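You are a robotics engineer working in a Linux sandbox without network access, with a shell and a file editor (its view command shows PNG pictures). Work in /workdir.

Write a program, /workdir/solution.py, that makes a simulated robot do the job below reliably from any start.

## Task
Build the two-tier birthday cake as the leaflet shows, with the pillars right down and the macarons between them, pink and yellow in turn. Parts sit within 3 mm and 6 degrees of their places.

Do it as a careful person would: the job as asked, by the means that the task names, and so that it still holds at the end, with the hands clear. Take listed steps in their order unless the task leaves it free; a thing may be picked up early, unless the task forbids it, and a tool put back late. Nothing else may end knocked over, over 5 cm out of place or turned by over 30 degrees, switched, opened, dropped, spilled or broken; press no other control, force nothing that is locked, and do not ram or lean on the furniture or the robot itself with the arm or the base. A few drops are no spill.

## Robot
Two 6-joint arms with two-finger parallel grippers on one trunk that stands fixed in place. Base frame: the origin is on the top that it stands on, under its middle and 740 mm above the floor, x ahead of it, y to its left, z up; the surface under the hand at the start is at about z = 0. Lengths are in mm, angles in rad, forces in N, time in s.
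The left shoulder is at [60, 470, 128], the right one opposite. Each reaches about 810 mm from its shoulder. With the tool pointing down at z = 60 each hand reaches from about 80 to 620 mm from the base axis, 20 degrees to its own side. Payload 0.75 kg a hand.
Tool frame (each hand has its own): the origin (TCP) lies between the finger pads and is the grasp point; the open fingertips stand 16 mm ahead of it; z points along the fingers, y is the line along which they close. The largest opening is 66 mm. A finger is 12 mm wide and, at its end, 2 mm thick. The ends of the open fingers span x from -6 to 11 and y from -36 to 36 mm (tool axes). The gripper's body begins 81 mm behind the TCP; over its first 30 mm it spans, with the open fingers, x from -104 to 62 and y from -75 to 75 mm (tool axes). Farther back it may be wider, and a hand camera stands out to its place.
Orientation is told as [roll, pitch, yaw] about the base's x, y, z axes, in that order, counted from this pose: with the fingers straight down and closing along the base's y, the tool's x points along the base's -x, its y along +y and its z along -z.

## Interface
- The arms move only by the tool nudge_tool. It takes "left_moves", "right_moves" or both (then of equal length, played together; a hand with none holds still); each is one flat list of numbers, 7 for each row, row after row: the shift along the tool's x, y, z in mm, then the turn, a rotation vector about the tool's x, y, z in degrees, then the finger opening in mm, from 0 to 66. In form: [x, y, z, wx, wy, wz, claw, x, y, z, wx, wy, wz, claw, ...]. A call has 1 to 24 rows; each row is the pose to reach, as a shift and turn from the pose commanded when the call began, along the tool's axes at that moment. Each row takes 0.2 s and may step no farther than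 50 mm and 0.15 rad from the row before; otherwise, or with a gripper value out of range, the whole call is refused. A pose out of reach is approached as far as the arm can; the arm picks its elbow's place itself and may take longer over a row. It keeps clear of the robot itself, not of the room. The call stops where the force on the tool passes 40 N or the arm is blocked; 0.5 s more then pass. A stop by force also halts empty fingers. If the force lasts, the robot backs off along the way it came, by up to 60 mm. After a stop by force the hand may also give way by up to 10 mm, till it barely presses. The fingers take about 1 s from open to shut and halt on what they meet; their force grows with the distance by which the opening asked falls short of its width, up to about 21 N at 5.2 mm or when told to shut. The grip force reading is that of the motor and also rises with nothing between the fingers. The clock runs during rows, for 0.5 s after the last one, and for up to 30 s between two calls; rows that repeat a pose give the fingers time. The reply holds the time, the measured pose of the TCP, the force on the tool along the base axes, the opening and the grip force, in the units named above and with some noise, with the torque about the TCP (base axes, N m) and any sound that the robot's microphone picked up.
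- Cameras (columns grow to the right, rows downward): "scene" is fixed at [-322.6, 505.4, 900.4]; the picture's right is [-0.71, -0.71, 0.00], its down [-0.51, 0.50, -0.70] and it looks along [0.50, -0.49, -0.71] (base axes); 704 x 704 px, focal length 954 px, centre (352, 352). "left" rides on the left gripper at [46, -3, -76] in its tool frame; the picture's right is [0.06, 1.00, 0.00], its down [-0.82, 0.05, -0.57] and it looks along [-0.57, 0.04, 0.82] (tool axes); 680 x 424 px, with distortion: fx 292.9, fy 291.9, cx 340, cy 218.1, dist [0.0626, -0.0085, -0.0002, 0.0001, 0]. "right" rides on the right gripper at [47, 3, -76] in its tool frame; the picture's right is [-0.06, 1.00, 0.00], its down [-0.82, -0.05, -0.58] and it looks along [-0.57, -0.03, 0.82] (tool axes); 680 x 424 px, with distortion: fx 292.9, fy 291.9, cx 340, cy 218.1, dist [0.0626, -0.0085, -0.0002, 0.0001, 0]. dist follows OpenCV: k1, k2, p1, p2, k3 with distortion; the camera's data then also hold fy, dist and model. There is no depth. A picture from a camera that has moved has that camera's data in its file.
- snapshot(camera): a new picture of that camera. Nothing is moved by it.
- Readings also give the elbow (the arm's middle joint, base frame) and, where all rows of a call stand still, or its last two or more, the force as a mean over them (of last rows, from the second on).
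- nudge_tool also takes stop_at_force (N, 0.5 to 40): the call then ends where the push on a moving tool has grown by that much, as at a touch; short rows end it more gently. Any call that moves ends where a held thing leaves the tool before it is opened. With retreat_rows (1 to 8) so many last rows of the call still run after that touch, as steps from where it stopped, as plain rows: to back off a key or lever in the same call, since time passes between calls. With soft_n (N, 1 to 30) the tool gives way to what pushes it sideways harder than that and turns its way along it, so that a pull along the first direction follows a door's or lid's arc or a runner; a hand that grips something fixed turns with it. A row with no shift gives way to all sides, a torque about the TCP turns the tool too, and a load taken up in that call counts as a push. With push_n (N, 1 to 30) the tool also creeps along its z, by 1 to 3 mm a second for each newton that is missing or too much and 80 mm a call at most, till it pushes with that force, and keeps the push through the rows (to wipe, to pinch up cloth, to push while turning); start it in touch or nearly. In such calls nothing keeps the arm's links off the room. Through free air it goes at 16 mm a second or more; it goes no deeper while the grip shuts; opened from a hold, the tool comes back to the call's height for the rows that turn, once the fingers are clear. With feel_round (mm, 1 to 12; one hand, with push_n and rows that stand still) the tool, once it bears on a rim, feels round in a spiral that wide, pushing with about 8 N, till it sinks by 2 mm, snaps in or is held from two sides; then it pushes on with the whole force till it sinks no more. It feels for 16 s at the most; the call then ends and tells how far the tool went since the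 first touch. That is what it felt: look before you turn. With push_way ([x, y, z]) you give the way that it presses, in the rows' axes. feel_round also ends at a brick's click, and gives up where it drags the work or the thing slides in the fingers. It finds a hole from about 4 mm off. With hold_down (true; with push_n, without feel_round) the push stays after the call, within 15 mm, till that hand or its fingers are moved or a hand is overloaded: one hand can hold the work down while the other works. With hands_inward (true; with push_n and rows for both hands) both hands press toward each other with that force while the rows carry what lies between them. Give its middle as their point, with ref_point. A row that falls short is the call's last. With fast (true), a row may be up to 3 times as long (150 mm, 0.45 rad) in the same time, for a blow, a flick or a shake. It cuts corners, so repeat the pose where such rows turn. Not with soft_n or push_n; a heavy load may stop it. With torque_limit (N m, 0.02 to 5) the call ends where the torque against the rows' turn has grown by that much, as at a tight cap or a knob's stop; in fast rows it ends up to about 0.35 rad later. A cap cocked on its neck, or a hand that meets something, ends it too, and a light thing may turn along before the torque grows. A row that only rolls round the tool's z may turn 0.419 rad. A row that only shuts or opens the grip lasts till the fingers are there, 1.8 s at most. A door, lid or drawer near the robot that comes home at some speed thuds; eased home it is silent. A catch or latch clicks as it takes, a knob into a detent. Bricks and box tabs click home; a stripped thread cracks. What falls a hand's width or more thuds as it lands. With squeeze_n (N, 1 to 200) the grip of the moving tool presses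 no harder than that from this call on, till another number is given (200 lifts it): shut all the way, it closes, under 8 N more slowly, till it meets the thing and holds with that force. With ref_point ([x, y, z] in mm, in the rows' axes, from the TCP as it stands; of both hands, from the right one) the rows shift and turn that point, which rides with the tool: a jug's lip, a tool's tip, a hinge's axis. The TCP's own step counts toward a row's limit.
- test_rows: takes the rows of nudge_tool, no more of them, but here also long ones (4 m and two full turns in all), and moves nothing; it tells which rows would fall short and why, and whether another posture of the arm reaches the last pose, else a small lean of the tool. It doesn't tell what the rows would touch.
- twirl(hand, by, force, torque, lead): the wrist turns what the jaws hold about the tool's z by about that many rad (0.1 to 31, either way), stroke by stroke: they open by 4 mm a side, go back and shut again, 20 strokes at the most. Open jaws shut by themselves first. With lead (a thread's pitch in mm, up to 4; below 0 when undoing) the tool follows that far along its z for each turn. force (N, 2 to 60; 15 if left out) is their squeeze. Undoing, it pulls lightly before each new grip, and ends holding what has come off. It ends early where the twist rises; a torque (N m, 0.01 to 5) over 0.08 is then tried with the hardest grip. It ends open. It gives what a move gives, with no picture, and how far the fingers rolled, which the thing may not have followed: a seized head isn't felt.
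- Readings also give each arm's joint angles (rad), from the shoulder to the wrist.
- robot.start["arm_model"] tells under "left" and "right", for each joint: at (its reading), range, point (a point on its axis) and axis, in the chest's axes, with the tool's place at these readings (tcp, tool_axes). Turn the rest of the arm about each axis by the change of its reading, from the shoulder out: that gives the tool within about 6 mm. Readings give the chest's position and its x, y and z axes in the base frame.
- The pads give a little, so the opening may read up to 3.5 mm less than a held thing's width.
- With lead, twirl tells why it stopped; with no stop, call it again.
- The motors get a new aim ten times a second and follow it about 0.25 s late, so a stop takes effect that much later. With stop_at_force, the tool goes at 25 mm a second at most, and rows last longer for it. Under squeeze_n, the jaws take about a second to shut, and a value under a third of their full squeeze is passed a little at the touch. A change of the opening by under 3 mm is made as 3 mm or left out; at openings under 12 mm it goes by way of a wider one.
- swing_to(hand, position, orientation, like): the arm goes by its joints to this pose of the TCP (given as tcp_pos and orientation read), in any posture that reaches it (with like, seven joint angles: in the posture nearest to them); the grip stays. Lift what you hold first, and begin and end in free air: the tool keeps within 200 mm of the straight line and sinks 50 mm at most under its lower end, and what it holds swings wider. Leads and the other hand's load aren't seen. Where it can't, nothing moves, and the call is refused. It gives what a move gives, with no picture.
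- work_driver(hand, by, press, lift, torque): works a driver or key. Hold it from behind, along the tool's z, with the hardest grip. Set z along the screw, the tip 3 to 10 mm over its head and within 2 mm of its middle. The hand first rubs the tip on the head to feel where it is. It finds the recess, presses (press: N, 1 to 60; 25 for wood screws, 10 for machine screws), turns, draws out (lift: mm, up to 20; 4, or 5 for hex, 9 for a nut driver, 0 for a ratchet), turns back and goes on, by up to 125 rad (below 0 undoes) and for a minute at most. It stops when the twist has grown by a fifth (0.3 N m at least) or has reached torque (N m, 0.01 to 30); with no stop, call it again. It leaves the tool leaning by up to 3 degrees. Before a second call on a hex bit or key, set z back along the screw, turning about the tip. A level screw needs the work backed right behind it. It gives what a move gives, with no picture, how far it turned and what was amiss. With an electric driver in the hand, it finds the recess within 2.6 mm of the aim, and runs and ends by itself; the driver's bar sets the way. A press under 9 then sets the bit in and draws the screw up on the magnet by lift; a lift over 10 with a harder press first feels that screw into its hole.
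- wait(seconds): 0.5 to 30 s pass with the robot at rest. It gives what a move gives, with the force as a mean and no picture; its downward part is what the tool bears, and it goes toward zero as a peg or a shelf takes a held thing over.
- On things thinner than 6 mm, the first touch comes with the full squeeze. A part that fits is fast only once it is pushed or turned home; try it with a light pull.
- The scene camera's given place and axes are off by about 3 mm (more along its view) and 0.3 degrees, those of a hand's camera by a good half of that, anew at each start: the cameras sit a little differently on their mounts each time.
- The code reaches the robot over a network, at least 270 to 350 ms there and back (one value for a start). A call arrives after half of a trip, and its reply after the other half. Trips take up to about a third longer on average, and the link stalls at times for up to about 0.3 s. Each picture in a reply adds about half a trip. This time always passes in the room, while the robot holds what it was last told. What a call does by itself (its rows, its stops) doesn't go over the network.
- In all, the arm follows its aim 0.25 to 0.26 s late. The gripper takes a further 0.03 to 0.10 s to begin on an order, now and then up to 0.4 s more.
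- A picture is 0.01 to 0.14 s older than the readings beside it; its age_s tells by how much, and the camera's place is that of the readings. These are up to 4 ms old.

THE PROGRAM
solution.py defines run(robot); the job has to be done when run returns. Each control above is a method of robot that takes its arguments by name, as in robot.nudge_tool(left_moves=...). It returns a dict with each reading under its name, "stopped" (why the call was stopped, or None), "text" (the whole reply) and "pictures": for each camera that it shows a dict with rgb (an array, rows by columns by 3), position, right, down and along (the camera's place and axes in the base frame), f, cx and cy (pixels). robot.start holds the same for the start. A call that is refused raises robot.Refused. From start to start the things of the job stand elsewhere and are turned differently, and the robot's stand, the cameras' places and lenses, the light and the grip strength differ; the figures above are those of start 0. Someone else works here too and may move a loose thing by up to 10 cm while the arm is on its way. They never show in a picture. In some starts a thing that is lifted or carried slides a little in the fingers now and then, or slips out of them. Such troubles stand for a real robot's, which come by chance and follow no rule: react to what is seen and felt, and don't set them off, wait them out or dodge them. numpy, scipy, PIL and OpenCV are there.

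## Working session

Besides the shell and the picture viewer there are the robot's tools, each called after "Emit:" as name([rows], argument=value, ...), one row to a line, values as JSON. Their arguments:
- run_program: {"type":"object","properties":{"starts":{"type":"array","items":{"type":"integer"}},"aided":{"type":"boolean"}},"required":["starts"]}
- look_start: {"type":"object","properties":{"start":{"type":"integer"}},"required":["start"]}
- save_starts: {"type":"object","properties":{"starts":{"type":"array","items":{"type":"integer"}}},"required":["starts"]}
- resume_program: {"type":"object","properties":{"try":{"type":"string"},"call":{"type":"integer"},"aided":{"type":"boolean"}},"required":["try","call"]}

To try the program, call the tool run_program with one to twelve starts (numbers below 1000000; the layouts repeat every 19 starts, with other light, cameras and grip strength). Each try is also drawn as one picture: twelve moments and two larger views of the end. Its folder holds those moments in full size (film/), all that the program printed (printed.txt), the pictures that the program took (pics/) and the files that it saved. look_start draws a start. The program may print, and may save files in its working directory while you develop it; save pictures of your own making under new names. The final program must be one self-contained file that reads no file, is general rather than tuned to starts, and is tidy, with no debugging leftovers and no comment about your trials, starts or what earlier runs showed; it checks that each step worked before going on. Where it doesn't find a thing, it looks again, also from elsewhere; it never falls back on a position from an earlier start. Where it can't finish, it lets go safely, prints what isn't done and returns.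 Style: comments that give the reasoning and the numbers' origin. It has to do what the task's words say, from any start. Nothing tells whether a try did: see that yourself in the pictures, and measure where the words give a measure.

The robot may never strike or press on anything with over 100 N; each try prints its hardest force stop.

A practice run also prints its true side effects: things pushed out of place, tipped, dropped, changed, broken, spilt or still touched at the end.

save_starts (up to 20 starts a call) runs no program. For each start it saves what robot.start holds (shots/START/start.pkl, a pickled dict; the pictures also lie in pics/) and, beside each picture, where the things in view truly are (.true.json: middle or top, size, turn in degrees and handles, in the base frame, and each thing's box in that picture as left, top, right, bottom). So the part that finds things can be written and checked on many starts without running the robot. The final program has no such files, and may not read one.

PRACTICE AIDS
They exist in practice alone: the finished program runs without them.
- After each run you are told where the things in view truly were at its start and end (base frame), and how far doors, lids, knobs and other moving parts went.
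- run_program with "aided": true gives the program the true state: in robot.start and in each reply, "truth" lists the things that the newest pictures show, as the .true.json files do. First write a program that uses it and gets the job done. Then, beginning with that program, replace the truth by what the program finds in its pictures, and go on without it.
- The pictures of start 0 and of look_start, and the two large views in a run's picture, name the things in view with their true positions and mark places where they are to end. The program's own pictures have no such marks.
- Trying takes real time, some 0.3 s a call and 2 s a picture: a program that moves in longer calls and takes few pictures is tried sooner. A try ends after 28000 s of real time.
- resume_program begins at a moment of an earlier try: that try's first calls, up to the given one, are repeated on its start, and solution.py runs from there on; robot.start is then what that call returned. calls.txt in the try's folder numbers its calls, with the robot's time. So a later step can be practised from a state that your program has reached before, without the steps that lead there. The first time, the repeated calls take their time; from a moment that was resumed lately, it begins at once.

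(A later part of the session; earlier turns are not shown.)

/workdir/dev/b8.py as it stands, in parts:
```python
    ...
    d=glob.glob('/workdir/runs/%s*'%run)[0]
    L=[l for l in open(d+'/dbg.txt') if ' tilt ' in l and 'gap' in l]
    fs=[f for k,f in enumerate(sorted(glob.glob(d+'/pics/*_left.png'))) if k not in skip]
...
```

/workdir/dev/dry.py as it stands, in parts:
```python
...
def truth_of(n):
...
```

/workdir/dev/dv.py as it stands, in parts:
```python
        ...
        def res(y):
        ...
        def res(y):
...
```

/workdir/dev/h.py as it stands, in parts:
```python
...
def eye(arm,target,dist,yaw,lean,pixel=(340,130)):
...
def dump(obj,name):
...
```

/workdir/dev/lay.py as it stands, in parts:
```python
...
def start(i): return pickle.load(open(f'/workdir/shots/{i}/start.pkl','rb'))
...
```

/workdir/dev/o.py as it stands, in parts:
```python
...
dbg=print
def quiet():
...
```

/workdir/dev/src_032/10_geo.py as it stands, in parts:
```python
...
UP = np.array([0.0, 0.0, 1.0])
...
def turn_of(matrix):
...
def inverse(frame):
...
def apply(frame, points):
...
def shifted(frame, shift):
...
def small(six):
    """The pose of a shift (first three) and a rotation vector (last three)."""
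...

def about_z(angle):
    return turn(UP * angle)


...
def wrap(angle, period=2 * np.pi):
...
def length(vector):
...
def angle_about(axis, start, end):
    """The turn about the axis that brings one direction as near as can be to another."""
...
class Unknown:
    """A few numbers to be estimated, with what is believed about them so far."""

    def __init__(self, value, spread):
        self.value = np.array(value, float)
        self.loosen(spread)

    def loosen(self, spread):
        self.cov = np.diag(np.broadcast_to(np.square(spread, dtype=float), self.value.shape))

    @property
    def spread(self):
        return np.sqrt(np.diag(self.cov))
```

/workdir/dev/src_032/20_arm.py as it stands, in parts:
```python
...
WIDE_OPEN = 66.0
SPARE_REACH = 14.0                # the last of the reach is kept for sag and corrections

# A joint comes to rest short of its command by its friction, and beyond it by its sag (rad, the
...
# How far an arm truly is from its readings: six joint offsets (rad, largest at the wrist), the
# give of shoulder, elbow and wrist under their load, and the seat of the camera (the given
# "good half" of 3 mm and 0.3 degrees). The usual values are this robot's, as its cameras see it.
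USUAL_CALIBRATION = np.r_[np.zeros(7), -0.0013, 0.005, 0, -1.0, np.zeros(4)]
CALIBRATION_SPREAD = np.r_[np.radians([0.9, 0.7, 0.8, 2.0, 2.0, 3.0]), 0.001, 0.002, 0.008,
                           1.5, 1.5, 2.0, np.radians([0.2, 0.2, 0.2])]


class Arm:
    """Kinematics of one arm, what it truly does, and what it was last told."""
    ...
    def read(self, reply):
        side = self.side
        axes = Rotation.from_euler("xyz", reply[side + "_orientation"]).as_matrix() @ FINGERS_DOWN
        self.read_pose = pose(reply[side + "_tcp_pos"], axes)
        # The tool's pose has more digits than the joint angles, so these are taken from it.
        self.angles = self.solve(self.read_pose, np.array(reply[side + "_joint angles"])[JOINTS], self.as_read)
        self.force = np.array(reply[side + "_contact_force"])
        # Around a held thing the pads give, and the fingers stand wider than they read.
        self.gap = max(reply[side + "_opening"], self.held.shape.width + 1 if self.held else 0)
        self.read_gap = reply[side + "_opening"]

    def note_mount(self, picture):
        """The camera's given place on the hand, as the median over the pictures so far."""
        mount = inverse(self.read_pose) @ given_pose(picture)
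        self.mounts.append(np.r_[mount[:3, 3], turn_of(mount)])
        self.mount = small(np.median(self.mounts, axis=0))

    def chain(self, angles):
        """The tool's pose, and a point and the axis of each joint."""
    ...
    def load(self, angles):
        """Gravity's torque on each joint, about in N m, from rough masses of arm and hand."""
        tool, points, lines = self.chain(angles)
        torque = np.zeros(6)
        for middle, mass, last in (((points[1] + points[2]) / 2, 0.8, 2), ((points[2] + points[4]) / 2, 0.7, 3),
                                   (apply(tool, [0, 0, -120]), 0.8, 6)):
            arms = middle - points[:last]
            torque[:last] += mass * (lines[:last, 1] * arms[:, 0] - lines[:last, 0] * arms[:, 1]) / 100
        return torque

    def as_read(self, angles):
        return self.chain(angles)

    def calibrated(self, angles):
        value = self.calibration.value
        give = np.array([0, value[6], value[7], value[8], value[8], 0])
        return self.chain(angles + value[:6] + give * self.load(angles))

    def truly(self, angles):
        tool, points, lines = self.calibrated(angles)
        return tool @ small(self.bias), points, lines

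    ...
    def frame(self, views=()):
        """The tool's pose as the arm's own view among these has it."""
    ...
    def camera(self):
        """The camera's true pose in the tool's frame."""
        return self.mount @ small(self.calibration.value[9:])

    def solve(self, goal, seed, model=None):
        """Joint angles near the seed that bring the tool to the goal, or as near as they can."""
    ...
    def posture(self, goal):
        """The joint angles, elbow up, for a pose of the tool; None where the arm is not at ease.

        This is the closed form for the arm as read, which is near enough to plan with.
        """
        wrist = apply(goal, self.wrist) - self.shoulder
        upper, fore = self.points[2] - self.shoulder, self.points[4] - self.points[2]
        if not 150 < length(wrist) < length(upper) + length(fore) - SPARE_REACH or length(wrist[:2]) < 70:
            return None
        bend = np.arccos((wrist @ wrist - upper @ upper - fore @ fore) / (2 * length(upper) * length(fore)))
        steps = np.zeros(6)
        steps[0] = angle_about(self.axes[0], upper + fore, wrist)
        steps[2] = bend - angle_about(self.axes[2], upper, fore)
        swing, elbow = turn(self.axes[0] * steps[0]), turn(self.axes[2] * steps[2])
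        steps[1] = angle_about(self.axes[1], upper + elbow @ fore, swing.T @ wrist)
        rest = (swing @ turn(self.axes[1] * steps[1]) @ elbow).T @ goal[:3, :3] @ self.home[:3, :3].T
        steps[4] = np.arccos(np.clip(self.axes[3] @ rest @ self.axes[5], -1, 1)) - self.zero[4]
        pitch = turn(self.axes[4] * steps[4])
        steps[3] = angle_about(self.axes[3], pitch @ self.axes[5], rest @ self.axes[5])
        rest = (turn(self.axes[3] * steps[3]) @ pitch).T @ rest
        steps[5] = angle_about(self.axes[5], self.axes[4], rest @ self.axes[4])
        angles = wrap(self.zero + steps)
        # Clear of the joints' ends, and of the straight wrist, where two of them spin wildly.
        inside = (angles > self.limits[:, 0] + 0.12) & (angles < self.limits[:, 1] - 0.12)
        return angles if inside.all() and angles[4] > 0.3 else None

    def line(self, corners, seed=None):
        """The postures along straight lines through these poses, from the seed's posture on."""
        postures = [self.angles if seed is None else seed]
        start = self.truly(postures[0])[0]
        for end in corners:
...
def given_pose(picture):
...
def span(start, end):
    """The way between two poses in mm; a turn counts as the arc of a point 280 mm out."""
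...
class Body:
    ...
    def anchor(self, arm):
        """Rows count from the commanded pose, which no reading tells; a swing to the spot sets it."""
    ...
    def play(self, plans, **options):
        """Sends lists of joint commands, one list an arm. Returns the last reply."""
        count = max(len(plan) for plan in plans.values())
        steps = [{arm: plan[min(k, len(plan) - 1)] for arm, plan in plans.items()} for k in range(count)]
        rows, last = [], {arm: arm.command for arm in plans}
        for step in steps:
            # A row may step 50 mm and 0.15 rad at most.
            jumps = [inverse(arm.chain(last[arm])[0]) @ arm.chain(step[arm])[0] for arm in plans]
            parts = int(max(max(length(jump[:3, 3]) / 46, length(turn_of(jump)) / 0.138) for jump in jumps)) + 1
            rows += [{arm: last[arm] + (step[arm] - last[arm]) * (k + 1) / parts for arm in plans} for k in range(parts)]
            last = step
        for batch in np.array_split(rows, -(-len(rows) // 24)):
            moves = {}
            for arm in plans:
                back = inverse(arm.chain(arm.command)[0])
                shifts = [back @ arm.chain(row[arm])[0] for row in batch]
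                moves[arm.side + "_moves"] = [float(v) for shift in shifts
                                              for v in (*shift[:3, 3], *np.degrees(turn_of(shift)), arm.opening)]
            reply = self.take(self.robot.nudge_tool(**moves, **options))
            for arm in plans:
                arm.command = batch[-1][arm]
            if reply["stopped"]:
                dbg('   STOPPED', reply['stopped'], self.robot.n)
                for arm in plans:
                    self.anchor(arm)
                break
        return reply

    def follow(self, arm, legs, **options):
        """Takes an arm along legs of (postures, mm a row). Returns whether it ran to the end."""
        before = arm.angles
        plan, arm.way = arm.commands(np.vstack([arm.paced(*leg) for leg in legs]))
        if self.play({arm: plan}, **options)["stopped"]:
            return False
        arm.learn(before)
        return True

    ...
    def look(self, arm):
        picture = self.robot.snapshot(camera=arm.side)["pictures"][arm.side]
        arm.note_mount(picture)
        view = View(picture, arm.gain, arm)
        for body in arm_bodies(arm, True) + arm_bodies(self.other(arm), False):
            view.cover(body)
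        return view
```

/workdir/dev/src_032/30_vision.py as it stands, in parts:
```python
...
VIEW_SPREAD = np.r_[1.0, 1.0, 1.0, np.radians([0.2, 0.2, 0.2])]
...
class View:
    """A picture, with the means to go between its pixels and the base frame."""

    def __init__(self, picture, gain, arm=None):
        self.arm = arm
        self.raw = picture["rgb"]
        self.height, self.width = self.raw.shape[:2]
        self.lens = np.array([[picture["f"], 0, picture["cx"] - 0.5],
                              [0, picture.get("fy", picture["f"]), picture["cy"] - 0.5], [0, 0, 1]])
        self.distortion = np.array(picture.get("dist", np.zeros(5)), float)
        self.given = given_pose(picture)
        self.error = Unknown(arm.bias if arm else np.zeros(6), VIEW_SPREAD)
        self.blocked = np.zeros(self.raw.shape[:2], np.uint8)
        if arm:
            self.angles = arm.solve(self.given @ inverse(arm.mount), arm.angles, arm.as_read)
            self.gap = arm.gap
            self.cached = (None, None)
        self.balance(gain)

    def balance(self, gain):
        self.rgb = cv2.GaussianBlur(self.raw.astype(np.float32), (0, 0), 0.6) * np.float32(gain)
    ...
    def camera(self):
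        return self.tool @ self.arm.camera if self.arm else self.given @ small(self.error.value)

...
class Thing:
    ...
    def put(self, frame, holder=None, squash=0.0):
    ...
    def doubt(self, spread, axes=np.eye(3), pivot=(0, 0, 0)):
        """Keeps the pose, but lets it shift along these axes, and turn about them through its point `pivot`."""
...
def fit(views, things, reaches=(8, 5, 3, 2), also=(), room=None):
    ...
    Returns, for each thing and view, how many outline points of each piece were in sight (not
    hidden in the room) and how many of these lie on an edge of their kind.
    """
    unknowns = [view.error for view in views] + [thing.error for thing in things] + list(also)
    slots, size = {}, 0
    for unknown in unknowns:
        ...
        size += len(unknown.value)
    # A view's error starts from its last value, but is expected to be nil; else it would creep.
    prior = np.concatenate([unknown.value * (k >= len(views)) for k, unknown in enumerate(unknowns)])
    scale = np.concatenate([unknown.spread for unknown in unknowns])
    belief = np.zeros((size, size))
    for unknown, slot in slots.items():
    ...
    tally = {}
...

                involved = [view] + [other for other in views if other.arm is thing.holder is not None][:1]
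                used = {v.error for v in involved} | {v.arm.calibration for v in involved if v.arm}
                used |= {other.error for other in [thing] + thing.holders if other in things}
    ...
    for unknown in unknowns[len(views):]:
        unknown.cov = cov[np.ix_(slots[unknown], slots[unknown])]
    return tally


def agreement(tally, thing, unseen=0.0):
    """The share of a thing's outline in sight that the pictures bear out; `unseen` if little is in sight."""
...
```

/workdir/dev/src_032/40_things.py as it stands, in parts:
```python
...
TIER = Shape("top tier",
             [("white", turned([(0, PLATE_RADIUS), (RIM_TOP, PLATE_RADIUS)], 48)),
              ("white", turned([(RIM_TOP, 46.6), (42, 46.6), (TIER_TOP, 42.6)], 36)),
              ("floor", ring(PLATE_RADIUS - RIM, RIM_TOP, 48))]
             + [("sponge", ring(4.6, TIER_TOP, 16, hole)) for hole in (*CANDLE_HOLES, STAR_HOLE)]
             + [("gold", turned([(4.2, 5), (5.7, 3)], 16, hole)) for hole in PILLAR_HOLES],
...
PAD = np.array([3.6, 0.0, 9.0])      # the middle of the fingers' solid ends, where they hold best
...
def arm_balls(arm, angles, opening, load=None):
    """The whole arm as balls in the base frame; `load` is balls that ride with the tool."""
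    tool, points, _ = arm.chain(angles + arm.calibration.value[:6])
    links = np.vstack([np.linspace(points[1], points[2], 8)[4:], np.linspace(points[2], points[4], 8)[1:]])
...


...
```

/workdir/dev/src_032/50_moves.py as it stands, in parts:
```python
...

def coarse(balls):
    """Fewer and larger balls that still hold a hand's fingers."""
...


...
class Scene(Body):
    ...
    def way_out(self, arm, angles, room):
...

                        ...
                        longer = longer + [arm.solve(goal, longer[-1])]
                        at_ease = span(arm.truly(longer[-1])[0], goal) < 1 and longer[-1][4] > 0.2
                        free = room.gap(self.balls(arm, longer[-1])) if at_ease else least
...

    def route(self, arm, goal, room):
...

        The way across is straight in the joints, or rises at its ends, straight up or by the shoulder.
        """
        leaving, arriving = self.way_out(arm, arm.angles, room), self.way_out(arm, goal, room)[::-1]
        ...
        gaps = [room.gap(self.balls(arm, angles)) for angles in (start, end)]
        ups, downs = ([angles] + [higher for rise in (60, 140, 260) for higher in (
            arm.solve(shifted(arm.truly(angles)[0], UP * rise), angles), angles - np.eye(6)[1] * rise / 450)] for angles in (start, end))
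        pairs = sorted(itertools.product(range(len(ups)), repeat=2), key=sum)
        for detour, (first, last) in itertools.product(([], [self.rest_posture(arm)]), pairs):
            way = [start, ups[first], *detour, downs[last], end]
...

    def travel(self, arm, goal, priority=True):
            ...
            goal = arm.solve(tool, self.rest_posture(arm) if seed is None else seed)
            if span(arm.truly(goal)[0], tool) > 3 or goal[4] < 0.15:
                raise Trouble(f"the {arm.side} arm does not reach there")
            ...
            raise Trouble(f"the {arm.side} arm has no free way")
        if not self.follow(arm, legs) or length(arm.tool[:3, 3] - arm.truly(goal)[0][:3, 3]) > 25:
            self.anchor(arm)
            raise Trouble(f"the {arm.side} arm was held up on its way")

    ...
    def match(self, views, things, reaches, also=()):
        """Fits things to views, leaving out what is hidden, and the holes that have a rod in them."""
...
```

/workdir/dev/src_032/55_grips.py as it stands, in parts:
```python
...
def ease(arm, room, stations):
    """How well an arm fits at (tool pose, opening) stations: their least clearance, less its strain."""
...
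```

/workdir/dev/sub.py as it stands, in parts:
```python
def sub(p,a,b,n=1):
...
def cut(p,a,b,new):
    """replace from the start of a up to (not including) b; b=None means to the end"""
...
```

View /workdir/v/a.jpg

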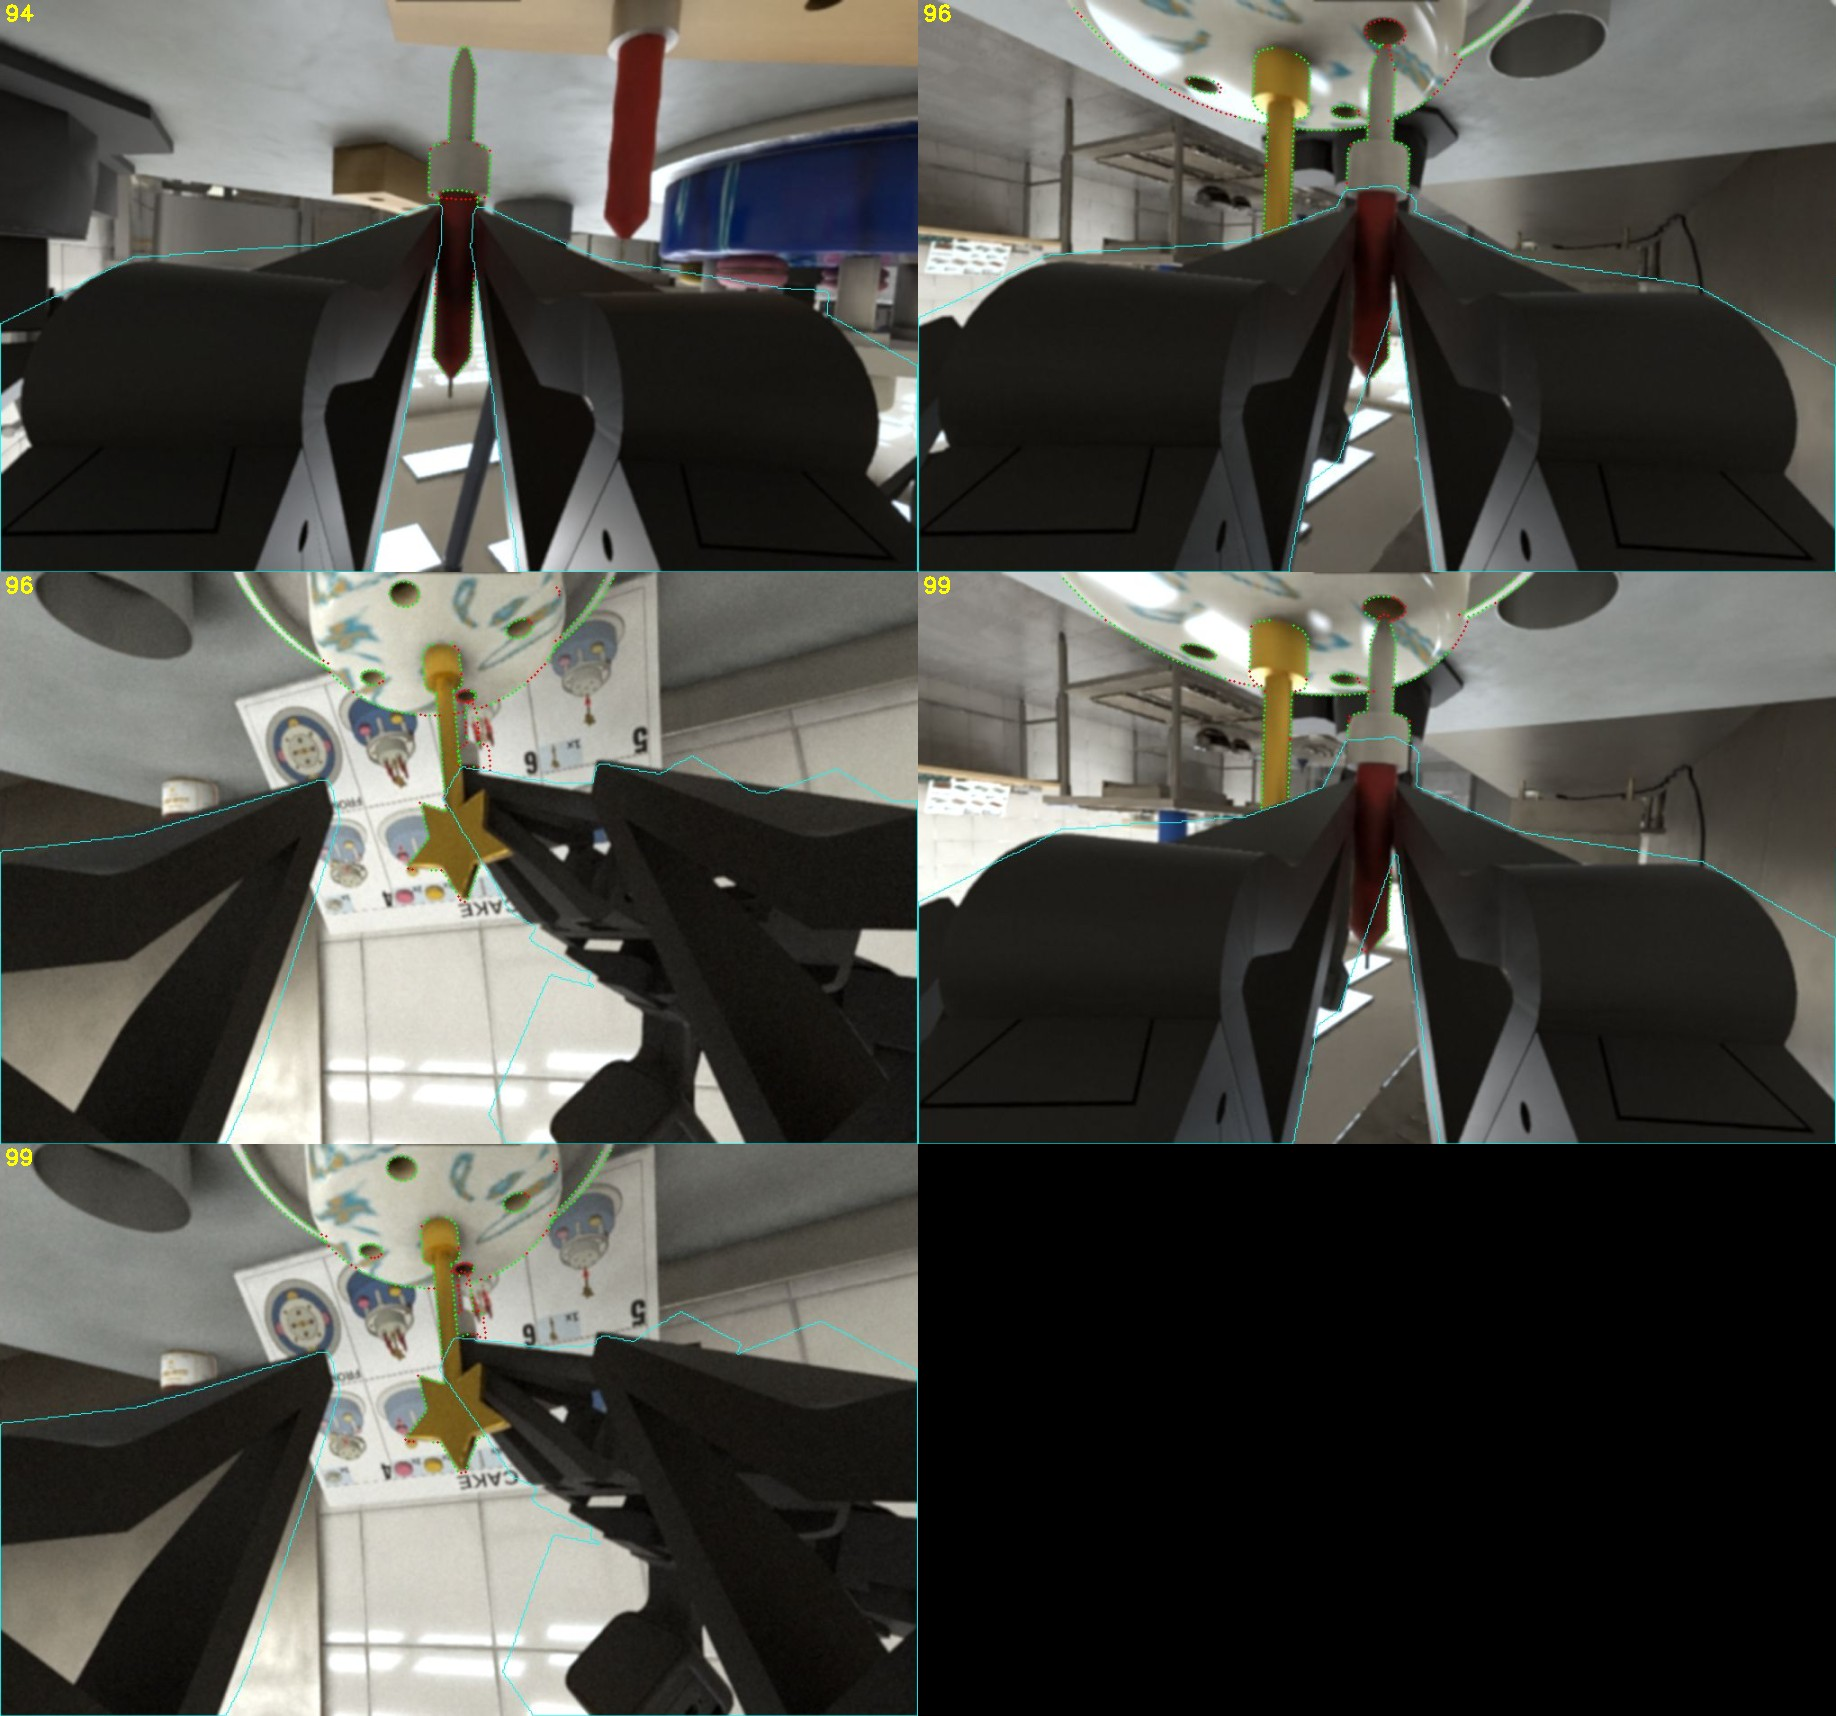

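```bash
cd /workdir && cat > /tmp/e.py <<'E'
exec(open('/workdir/dev/sub.py').read())
sub('src/10_geo.py','''    """A few numbers to be estimated, with what is believed about them so far."""

    def __init__(self, value, spread):
        self.value = np.array(value, float)
        self.loosen(spread)

    def loosen(self, spread):
        self.cov = np.diag(np.broadcast_to(np.square(spread, dtype=float), self.value.shape))
''','''    """A few numbers to be estimated: what they are expected to be, how surely, and the best value so far."""

    def __init__(self, expected, spread):
        self.expected, self.value = np.array(expected, float), np.array(expected, float)
        self.cov = np.diag(np.square(spread, dtype=float))
''')
sub('src/10_geo.py','''def about_z(angle):''','''def six_of(frame):
    return np.r_[frame[:3, 3], turn_of(frame)]


def about_z(angle):''')
sub('src/20_arm.py','''# give of shoulder, elbow and wrist under their load, and the seat of the camera (the given
# "good half" of 3 mm and 0.3 degrees). The usual values are this robot's, as its cameras see it.
USUAL_CALIBRATION = np.r_[np.zeros(7), -0.0013, 0.005, 0, -1.0, np.zeros(4)]
CALIBRATION_SPREAD = np.r_[np.radians([0.9, 0.7, 0.8, 2.0, 2.0, 3.0]), 0.001, 0.002, 0.008,
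                           1.5, 1.5, 2.0, np.radians([0.2, 0.2, 0.2])]
''','''# give of shoulder, elbow and wrist under their load, the stand of its foot in x and y (mm), and the
# seat of the camera (the given "good half" of 3 mm and 0.3 degrees). The usual values are this
# robot's, as its cameras see it.
USUAL_CALIBRATION = np.r_[np.zeros(7), -0.0013, 0.005, np.zeros(3), -1.0, np.zeros(4)]
CALIBRATION_SPREAD = np.r_[np.radians([0.9, 0.7, 0.8, 2.0, 2.0, 3.0]), 0.001, 0.002, 0.008, 9.0, 3.5,
                           1.5, 1.5, 2.0, np.radians([0.2, 0.2, 0.2])]
''')
sub('src/20_arm.py','''        mount = inverse(self.read_pose) @ given_pose(picture)
        self.mounts.append(np.r_[mount[:3, 3], turn_of(mount)])
''','''        self.mounts.append(six_of(inverse(self.read_pose) @ given_pose(picture)))
''')
cut('src/20_arm.py','    def calibrated(self','    def truly(','''    def offsets(self, angles):
        value = self.calibration.value
        return value[:6] + np.array([0, value[6], value[7], value[8], value[8], 0]) * self.load(angles)

    @property
    def stand(self):
        return np.r_[self.calibration.value[9:11], 0]

    def calibrated(self, angles):
        tool, points, lines = self.chain(angles + self.offsets(angles))
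        return shifted(tool, self.stand), points + self.stand, lines

''')
sub('src/20_arm.py','self.calibration.value[9:])','self.calibration.value[11:])')
sub('src/20_arm.py','''        """The joint angles, elbow up, for a pose of the tool; None where the arm is not at ease.

        This is the closed form for the arm as read, which is near enough to plan with.
        """
        wrist = apply(goal, self.wrist) - self.shoulder
        upper, fore = self.points[2] - self.shoulder, self.points[4] - self.points[2]
        if not 150 < length(wrist) < length(upper) + length(fore) - SPARE_REACH or length(wrist[:2]) < 70:
''','''        """The joint angles, elbow up, for a pose of the tool, in closed form; None where the arm is not at ease."""
        wrist = apply(goal, self.wrist) - self.shoulder - self.stand
        upper, fore = self.points[2] - self.shoulder, self.points[4] - self.points[2]
        if not 150 < length(wrist) < length(upper) + length(fore) or length(wrist[:2]) < 70:
''')
sub('src/20_arm.py','''        angles = wrap(self.zero + steps)
        # Clear of the joints' ends, and of the straight wrist, where two of them spin wildly.
        inside = (angles > self.limits[:, 0] + 0.12) & (angles < self.limits[:, 1] - 0.12)
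        return angles if inside.all() and angles[4] > 0.3 else None
''','''        angles = wrap(self.zero + steps)
        angles -= self.offsets(angles)
        return angles if self.at_ease(angles) else None

    def at_ease(self, angles, margin=0.12):
        """Clear of the joints' ends, and of a straight elbow or wrist, where joints swing wildly."""
        inside = (angles > self.limits[:, 0] + margin) & (angles < self.limits[:, 1] - margin)
        return inside.all() and angles[2] > STRAIGHT_ELBOW + margin and angles[4] > STRAIGHT_WRIST + margin
''')
sub('src/30_vision.py','''        self.error = Unknown(arm.bias if arm else np.zeros(6), VIEW_SPREAD)
''','''        # Its own error starts from the arm's last one, but is expected to be nil; else it would creep.
        self.error = Unknown(np.zeros(6), VIEW_SPREAD)
        self.error.value += arm.bias
''')
sub('src/30_vision.py','''    # A view's error starts from its last value, but is expected to be nil; else it would creep.
    prior = np.concatenate([unknown.value * (k >= len(views)) for k, unknown in enumerate(unknowns)])
''','''    prior = np.concatenate([unknown.expected for unknown in unknowns])
''')
sub('src/30_vision.py','''        unknown.cov = cov[np.ix_(slots[unknown], slots[unknown])]
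''','''        unknown.expected, unknown.cov = unknown.value.copy(), cov[np.ix_(slots[unknown], slots[unknown])]
''')
sub('src/30_vision.py','def __init__(self, picture, gain, arm=None):','def __init__(self, picture, arm):')
sub('src/30_vision.py','''        if arm:
            self.angles = arm.solve(self.given @ inverse(arm.mount), arm.angles, arm.as_read)
            self.gap = arm.gap
            self.cached = (None, None)
        self.balance(gain)
''','''        self.angles = arm.solve(given_pose(picture) @ inverse(arm.mount), arm.angles, arm.chain)
        self.gap = arm.gap
        self.cached = (None, None)
        self.balance(arm.gain)
''')
sub('src/30_vision.py','''        self.given = given_pose(picture)
''','')
sub('src/30_vision.py','self.tool @ self.arm.camera if self.arm else self.given @ small(self.error.value)','self.tool @ self.arm.camera')
sub('src/30_vision.py','{v.arm.calibration for v in involved if v.arm}','{v.arm.calibration for v in involved}')
sub('src/30_vision.py','''picture.get("fy", picture["f"])''','picture["fy"]')
sub('src/30_vision.py','''picture.get("dist", np.zeros(5))''','picture["dist"]')
sub('src/20_arm.py','View(picture, arm.gain, arm)','View(picture, arm)')
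sub('src/20_arm.py','''    def as_read(self, angles):
        return self.chain(angles)

''','')
sub('src/20_arm.py','self.as_read','self.chain')
sub('src/40_things.py','arm.chain(angles + arm.calibration.value[:6])','arm.calibrated(angles)')
E
python3 /tmp/e.py; cat > /tmp/a.py <<'E'
exec(open('/workdir/dev/o.py').read())
S=pickle.load(open('/workdir/shots/0/start.pkl','rb')); print(S['pictures']['left'].keys(), S.keys())
a=Arm('left',S); upper, fore = a.points[2] - a.shoulder, a.points[4] - a.points[2]
print(length(upper),length(fore), a.zero, angle_about(a.axes[2], upper, fore))
for e in (0,.1,.2,.3,.4,.5,.6):
    q=a.zero.copy(); q[2]=e; p=a.chain(q)[1]; print(e,length(upper)+length(fore)-length(p[4]-p[1]))
print(S['text'])
E
python3 /tmp/a.py
```

```text
dict_keys(['position', 'right', 'down', 'along', 'f', 'cx', 'cy', 'fy', 'dist', 'model', 'age_s', 'rgb']) dict_keys(['stopped', 'text', 'time_s', 'left_tcp_pos', 'left_orientation', 'left_contact_force', 'left_ft_torque', 'left_opening', 'left_gripper_force', 'left_joint angles', 'left_elbow', 'right_tcp_pos', 'right_orientation', 'right_contact_force', 'right_ft_torque', 'right_opening', 'right_gripper_force', 'right_joint angles', 'right_elbow', 'chest position', 'chest axes', 'pictures', 'arm_model'])
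305.87384654461715 300.0398806825519 [0.92 0.39 1.02 0.   1.76 0.92] 0.8212738730573221
0 2.893860868171487
0.1 0.6913796453186478
0.2 0.00149812650010972
0.3 0.8259411380064421
0.4 3.1626474256661368
0.5 7.005774790921009
0.6 12.345714647049476
time_s: 0.0
left_tcp_pos: [337.4, 103.9, 233.7]
left_orientation: [0.018, 0.014, -0.005]
left_contact_force: [0.2, -0.3, -0.4]
left_ft_torque: [-0.05, -0.01, -0.03]
left_opening: 66.0
left_gripper_force: 0.0
left_joint angles: [0.922, 0.386, 0.0, 1.018, 0.0, 1.763, 0.916]
left_elbow: [161.9, 336.2, 383.1]
right_tcp_pos: [310.5, -168.7, 287.9]
right_orientation: [-0.014, 0.014, 0.005]
right_contact_force: [0.8, -0.6, -0.6]
right_ft_torque: [0.04, 0.02, -0.01]
right_opening: 66.0
right_gripper_force: 0.0
right_joint angles: [0.878, 0.154, 0.0, 1.175, 0.002, 1.833, 0.871]
right_elbow: [127.0, -390.0, 415.2]
chest position: [0.0, -0.1, 127.9]
chest axes: [[1.0, -0.0002, 0.0], [0.0002, 1.0, 0.0], [0.0, 0.0, 1.0]]
```

```bash
cd /workdir && cat > /tmp/e.py <<'E'
exec(open('/workdir/dev/sub.py').read())
sub('src/20_arm.py','''SPARE_REACH = 14.0                # the last of the reach is kept for sag and corrections
''','''# The elbow is straight at 0.2 rad and the wrist at 0; the last of the reach is kept for sag and corrections.
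STRAIGHT_ELBOW, STRAIGHT_WRIST = 0.5, 0.18
''')
sub('src/20_arm.py','STRAIGHT_ELBOW','LEAST_ELBOW',0)
sub('src/20_arm.py','STRAIGHT_WRIST','LEAST_WRIST',0)
sub('src/50_moves.py',"< 1 and longer[-1][4] > 0.2","< 1 and arm.at_ease(longer[-1], 0.0)")
sub('src/50_moves.py','''        ups, downs = ([angles] + [higher for rise in (60, 140, 260) for higher in (
            arm.solve(shifted(arm.truly(angles)[0], UP * rise), angles), angles - np.eye(6)[1] * rise / 450)] for angles in (start, end))
        pairs = sorted(itertools.product(range(len(ups)), repeat=2), key=sum)
''','''        ups, downs = lifts(arm, start), lifts(arm, end)
        pairs = sorted(itertools.product(range(len(ups)), range(len(downs))), key=sum)
''')
sub('src/50_moves.py','''def coarse(balls):''','''def lifts(arm, angles):
    """A posture, and ever higher ones: straight up from it, or raised by the shoulder."""
    higher = [posture for rise in (60, 140, 260) for posture in (
        arm.solve(shifted(arm.truly(angles)[0], UP * rise), angles), angles - np.eye(6)[1] * rise / 450)]
    return [angles] + [posture for posture in higher if arm.at_ease(posture, 0.0)]


def coarse(balls):''')
sub('src/50_moves.py','''        The way across is straight in the joints, or rises at its ends, straight up or by the shoulder.
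''','''        The way across is straight in the joints, or rises at its ends.
''')
sub('src/50_moves.py',"> 3 or goal[4] < 0.15:","> 3 or not arm.at_ease(goal, 0.0):")
sub('src/20_arm.py','''            if reply["stopped"]:
                dbg('   STOPPED', reply['stopped'], self.robot.n)
                for arm in plans:
                    self.anchor(arm)
                break
        return reply
''','''            if reply["stopped"] or any(span(arm.read_pose, arm.chain(arm.command)[0]) > ASTRAY for arm in plans):
                dbg('   STOPPED', reply['stopped'], self.robot.n)
                for arm in plans:
                    self.anchor(arm)
                return False
        return True
''')
sub('src/20_arm.py','''one list an arm. Returns the last reply."""''','''one list an arm. Returns whether they ran to the end."""''')
sub('src/20_arm.py','''        if self.play({arm: plan}, **options)["stopped"]:''','''        if not self.play({arm: plan}, **options):''')
sub('src/20_arm.py','''# The elbow is straight''','''ASTRAY = 35.0                     # mm from its command; sag and friction come to half of that at most
# The elbow is straight''')
sub('src/50_moves.py','''        if not self.follow(arm, legs) or length(arm.tool[:3, 3] - arm.truly(goal)[0][:3, 3]) > 25:
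            self.anchor(arm)
''','''        if not self.follow(arm, legs):
''')
E
python3 /tmp/e.py; grep -n "self.play\|self.grip(\|rows=" src/*.py
cat >> dev/o.py <<'E'
def upgrade(S,views=()):
    for a in S.arms:
        c=a.calibration
        if len(c.value)==15:
            c.value=np.insert(c.value,9,[0,0]); c.cov=np.insert(np.insert(c.cov,[9,9],0,0),[9,9],0,1); c.cov[9,9]=c.cov[10,10]=1; c.expected=c.value.copy()
    for t in S.stock+[S.riser]+S.things:
        if not hasattr(t.error,'expected'): t.error.expected=t.error.value.copy()
    for v in views:
        v.cached=(None,None); v.balance(v.arm.gain)
        if not hasattr(v.error,'expected'): v.error.expected=np.zeros(6)
def getrec(d,n):
    S,V,th,T=load('%s/rec%03d.pkl'%(d,n)); upgrade(S,V); return S,V,th,T
NM={'pillar':'white cake pillar','candle':'red candle','star':'gold star topper','top tier':'small white cake','large cake':'large blue cake'}
def true_of(t,T,c=None):
    c=t.place if c is None else c
    return min(T.get(NM.get(t.shape.name,t.shape.name),[{'centre':[9e3]*3}]),key=lambda u:length(np.array(u['centre'])-c))
E
cat > dev/h1.py <<'E'
exec(open('/workdir/dev/o.py').read()); quiet()
import re
out=[]
for d in sys.argv[2:]:
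    L=[l.split() for l in open(d+'/dbg.txt')]; first=None; k=0
    for l in L:
        if l[:1]==['PICK']: first=None
        if l[:1]==['gauge'] and l[1].startswith('rec'):
            n=int(l[1][3:6])
            if first is None:
                S,V,th,T=getrec(d,n); first=th[0].local; k=0; continue
            k+=1
            if k>2: continue
            S,V,th,T=getrec(d,n); t=th[0]; arm=t.holder
            if len(th)<2 or t.shape is TIER: continue
            base=th[1]; res=[]
            st=[(x.rough.copy(),copy.deepcopy(x.error)) for x in th]; sv=[v.error.value.copy() for v in V]
            for sp in ([.05,.05,.05,.001,.001,.001],[.4,.3,.4,.006,.008,.006],[.8,.5,.8,.01,.015,.01],[2.5,.6,2.5,.02,.06,.02]):
                for x,(r,e) in zip(th,st): x.rough=r.copy(); x.error=copy.deepcopy(e)
                for v,s in zip(V,sv): v.error.value=s.copy()
                t.put(arm.tool@first,arm); t.doubt(sp,arm.tool[:3,:3],apply(inverse(t.local),PAD))
                ta=S.match(V,th,(12,7,4,2))
                f=t.frame(V); c=apply(f,UP*t.shape.long/2); u=true_of(t,T,c); b=true_of(base,T)
                e=(c-base.place)[:2]-(np.array(u['centre'])-b['centre'])[:2]
                own=V[0].tool[:3,:3]; ay=own[:2,1]/length(own[:2,1]); ax=np.array([ay[1],-ay[0]])
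                res.append([e@ax,e@ay,np.degrees(np.arccos(f[2,2]))-u['tilt'],agreement(ta,t)])
            out.append((d,n,t.shape.name,np.array(res))); print(d[-7:],n,t.shape.name[:6],*np.round(res,1),flush=True)
pickle.dump(out,open(sys.argv[1],'wb'))
E
(python3 dev/h1.py /tmp/h1a.pkl runs/032_start{0,2,3} > /tmp/h1a.txt 2>&1 &) ; python3 dev/h1.py /tmp/h1b.pkl runs/032_start{4,5,17} > /tmp/h1b.txt 2>&1; sleep 20; cat > /tmp/a.py <<'E'
import pickle,numpy as np
np.set_printoptions(precision=2,suppress=True)
O=pickle.load(open('/tmp/h1a.pkl','rb'))+pickle.load(open('/tmp/h1b.pkl','rb'))
for k in ('pillar','macaron','star','candle'):
    R=np.array([r for d,n,s,r in O if k in s]); print(k,len(R))
    for i in range(R.shape[1]): print('  mean',R[:,i].mean(0),'rms',np.sqrt((R[:,i,:3]**2).mean(0)),'max',abs(R[:,i,:3]).max(0))
E
python3 /tmp/a.py
```

```text
src/20_arm.py:286:        if not self.play({arm: plan}, **options):
src/20_arm.py:303:    def grip(self, arm, opening, rows=1, **options):
src/20_arm.py:306:        return self.play({arm: [arm.command] * rows}, **options)
src/70_skills.py:94:        self.grip(arm, 0, squeeze_n=SQUEEZES[thing.shape])
src/70_skills.py:97:            self.grip(arm, opening)
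src/70_skills.py:108:        self.grip(arm, thing.shape.width + PLAY)
src/70_skills.py:195:        self.grip(arm, 21)
src/70_skills.py:197:        self.grip(arm, OPEN_FOR_PLATE)
pillar 50
  mean [ 0.33 -0.05  0.21  0.65] rms [0.95 1.   0.51] max [3.01 2.84 1.24]
  mean [0.33 0.01 0.05 0.75] rms [0.98 0.71 0.48] max [3.14 2.08 1.54]
  mean [0.3  0.03 0.07 0.75] rms [1.04 0.7  0.54] max [3.18 1.92 1.8 ]
  mean [0.29 0.07 0.07 0.75] rms [1.24 0.75 0.81] max [4.33 1.87 3.73]
macaron 54
  mean [-0.4   0.21  0.17  0.46] rms [1.48 1.59 0.67] max [3.3  4.18 3.77]
  mean [-0.51  0.08  0.11  0.84] rms [1.34 0.72 0.64] max [2.99 1.57 3.48]
  mean [-0.43  0.07 -0.08  0.86] rms [1.25 0.64 0.67] max [3.12 1.34 2.9 ]
  mean [-0.32  0.06 -0.74  0.87] rms [1.19 0.63 1.74] max [3.37 1.26 3.7 ]
star 12
  mean [-0.36  0.26  0.4   0.49] rms [0.57 1.39 0.6 ] max [1.01 2.52 1.18]
  mean [-0.34  0.43  0.18  0.85] rms [0.49 1.52 0.41] max [0.97 2.66 0.83]
  mean [-0.33  0.45  0.16  0.86] rms [0.48 1.52 0.41] max [0.96 2.67 0.9 ]
  mean [-0.33  0.46  0.17  0.86] rms [0.48 1.54 0.42] max [0.95 2.7  0.94]
candle 50
  mean [-0.15  0.05  0.33  0.49] rms [1.1  0.94 0.55] max [3.57 2.26 1.48]
  mean [-0.34  0.11  0.07  0.7 ] rms [0.93 0.68 0.39] max [2.81 1.63 0.95]
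  mean [-0.4   0.12 -0.09  0.71] rms [0.94 0.68 0.63] max [3.27 1.67 1.97]
  mean [-0.25  0.11  0.04  0.72] rms [0.99 0.69 1.22] max [4.06 1.73 3.6 ]
```

```bash
cd /workdir && cat > /tmp/a.py <<'E'
exec(open('/workdir/dev/dry.py').read().split('class Dry')[0]); quiet()
for d in sorted(glob.glob('runs/03[12]_start*')):
    n=int(d.split('start')[1])
    if not os.path.exists(f'shots/{n}'): print(d,'noshot'); continue
    T0=truth_of(n); recs=sorted(glob.glob(d+'/rec*.pkl'))
    if not recs: print(d,'norec'); continue
    T=load(recs[0])[3]; o=[]
    for k,v in T.items():
        for t in v:
            if k in T0:
                m=min(length(np.array(t['centre'])-u['centre']) for u in T0[k])
                if m>2 : o.append((k,round(m),len(v),len(T0[k])))
    print(d,o)
E
python3 /tmp/a.py
```

```text
runs/031_start0 norec
runs/031_start1 norec
runs/031_start14 norec
runs/031_start17 norec
runs/031_start2 norec
runs/031_start3 norec
runs/031_start4 norec
runs/031_start5 norec
runs/032_start0 []
runs/032_start17 []
runs/032_start2 []
runs/032_start3 []
runs/032_start4 []
runs/032_start5 []
```

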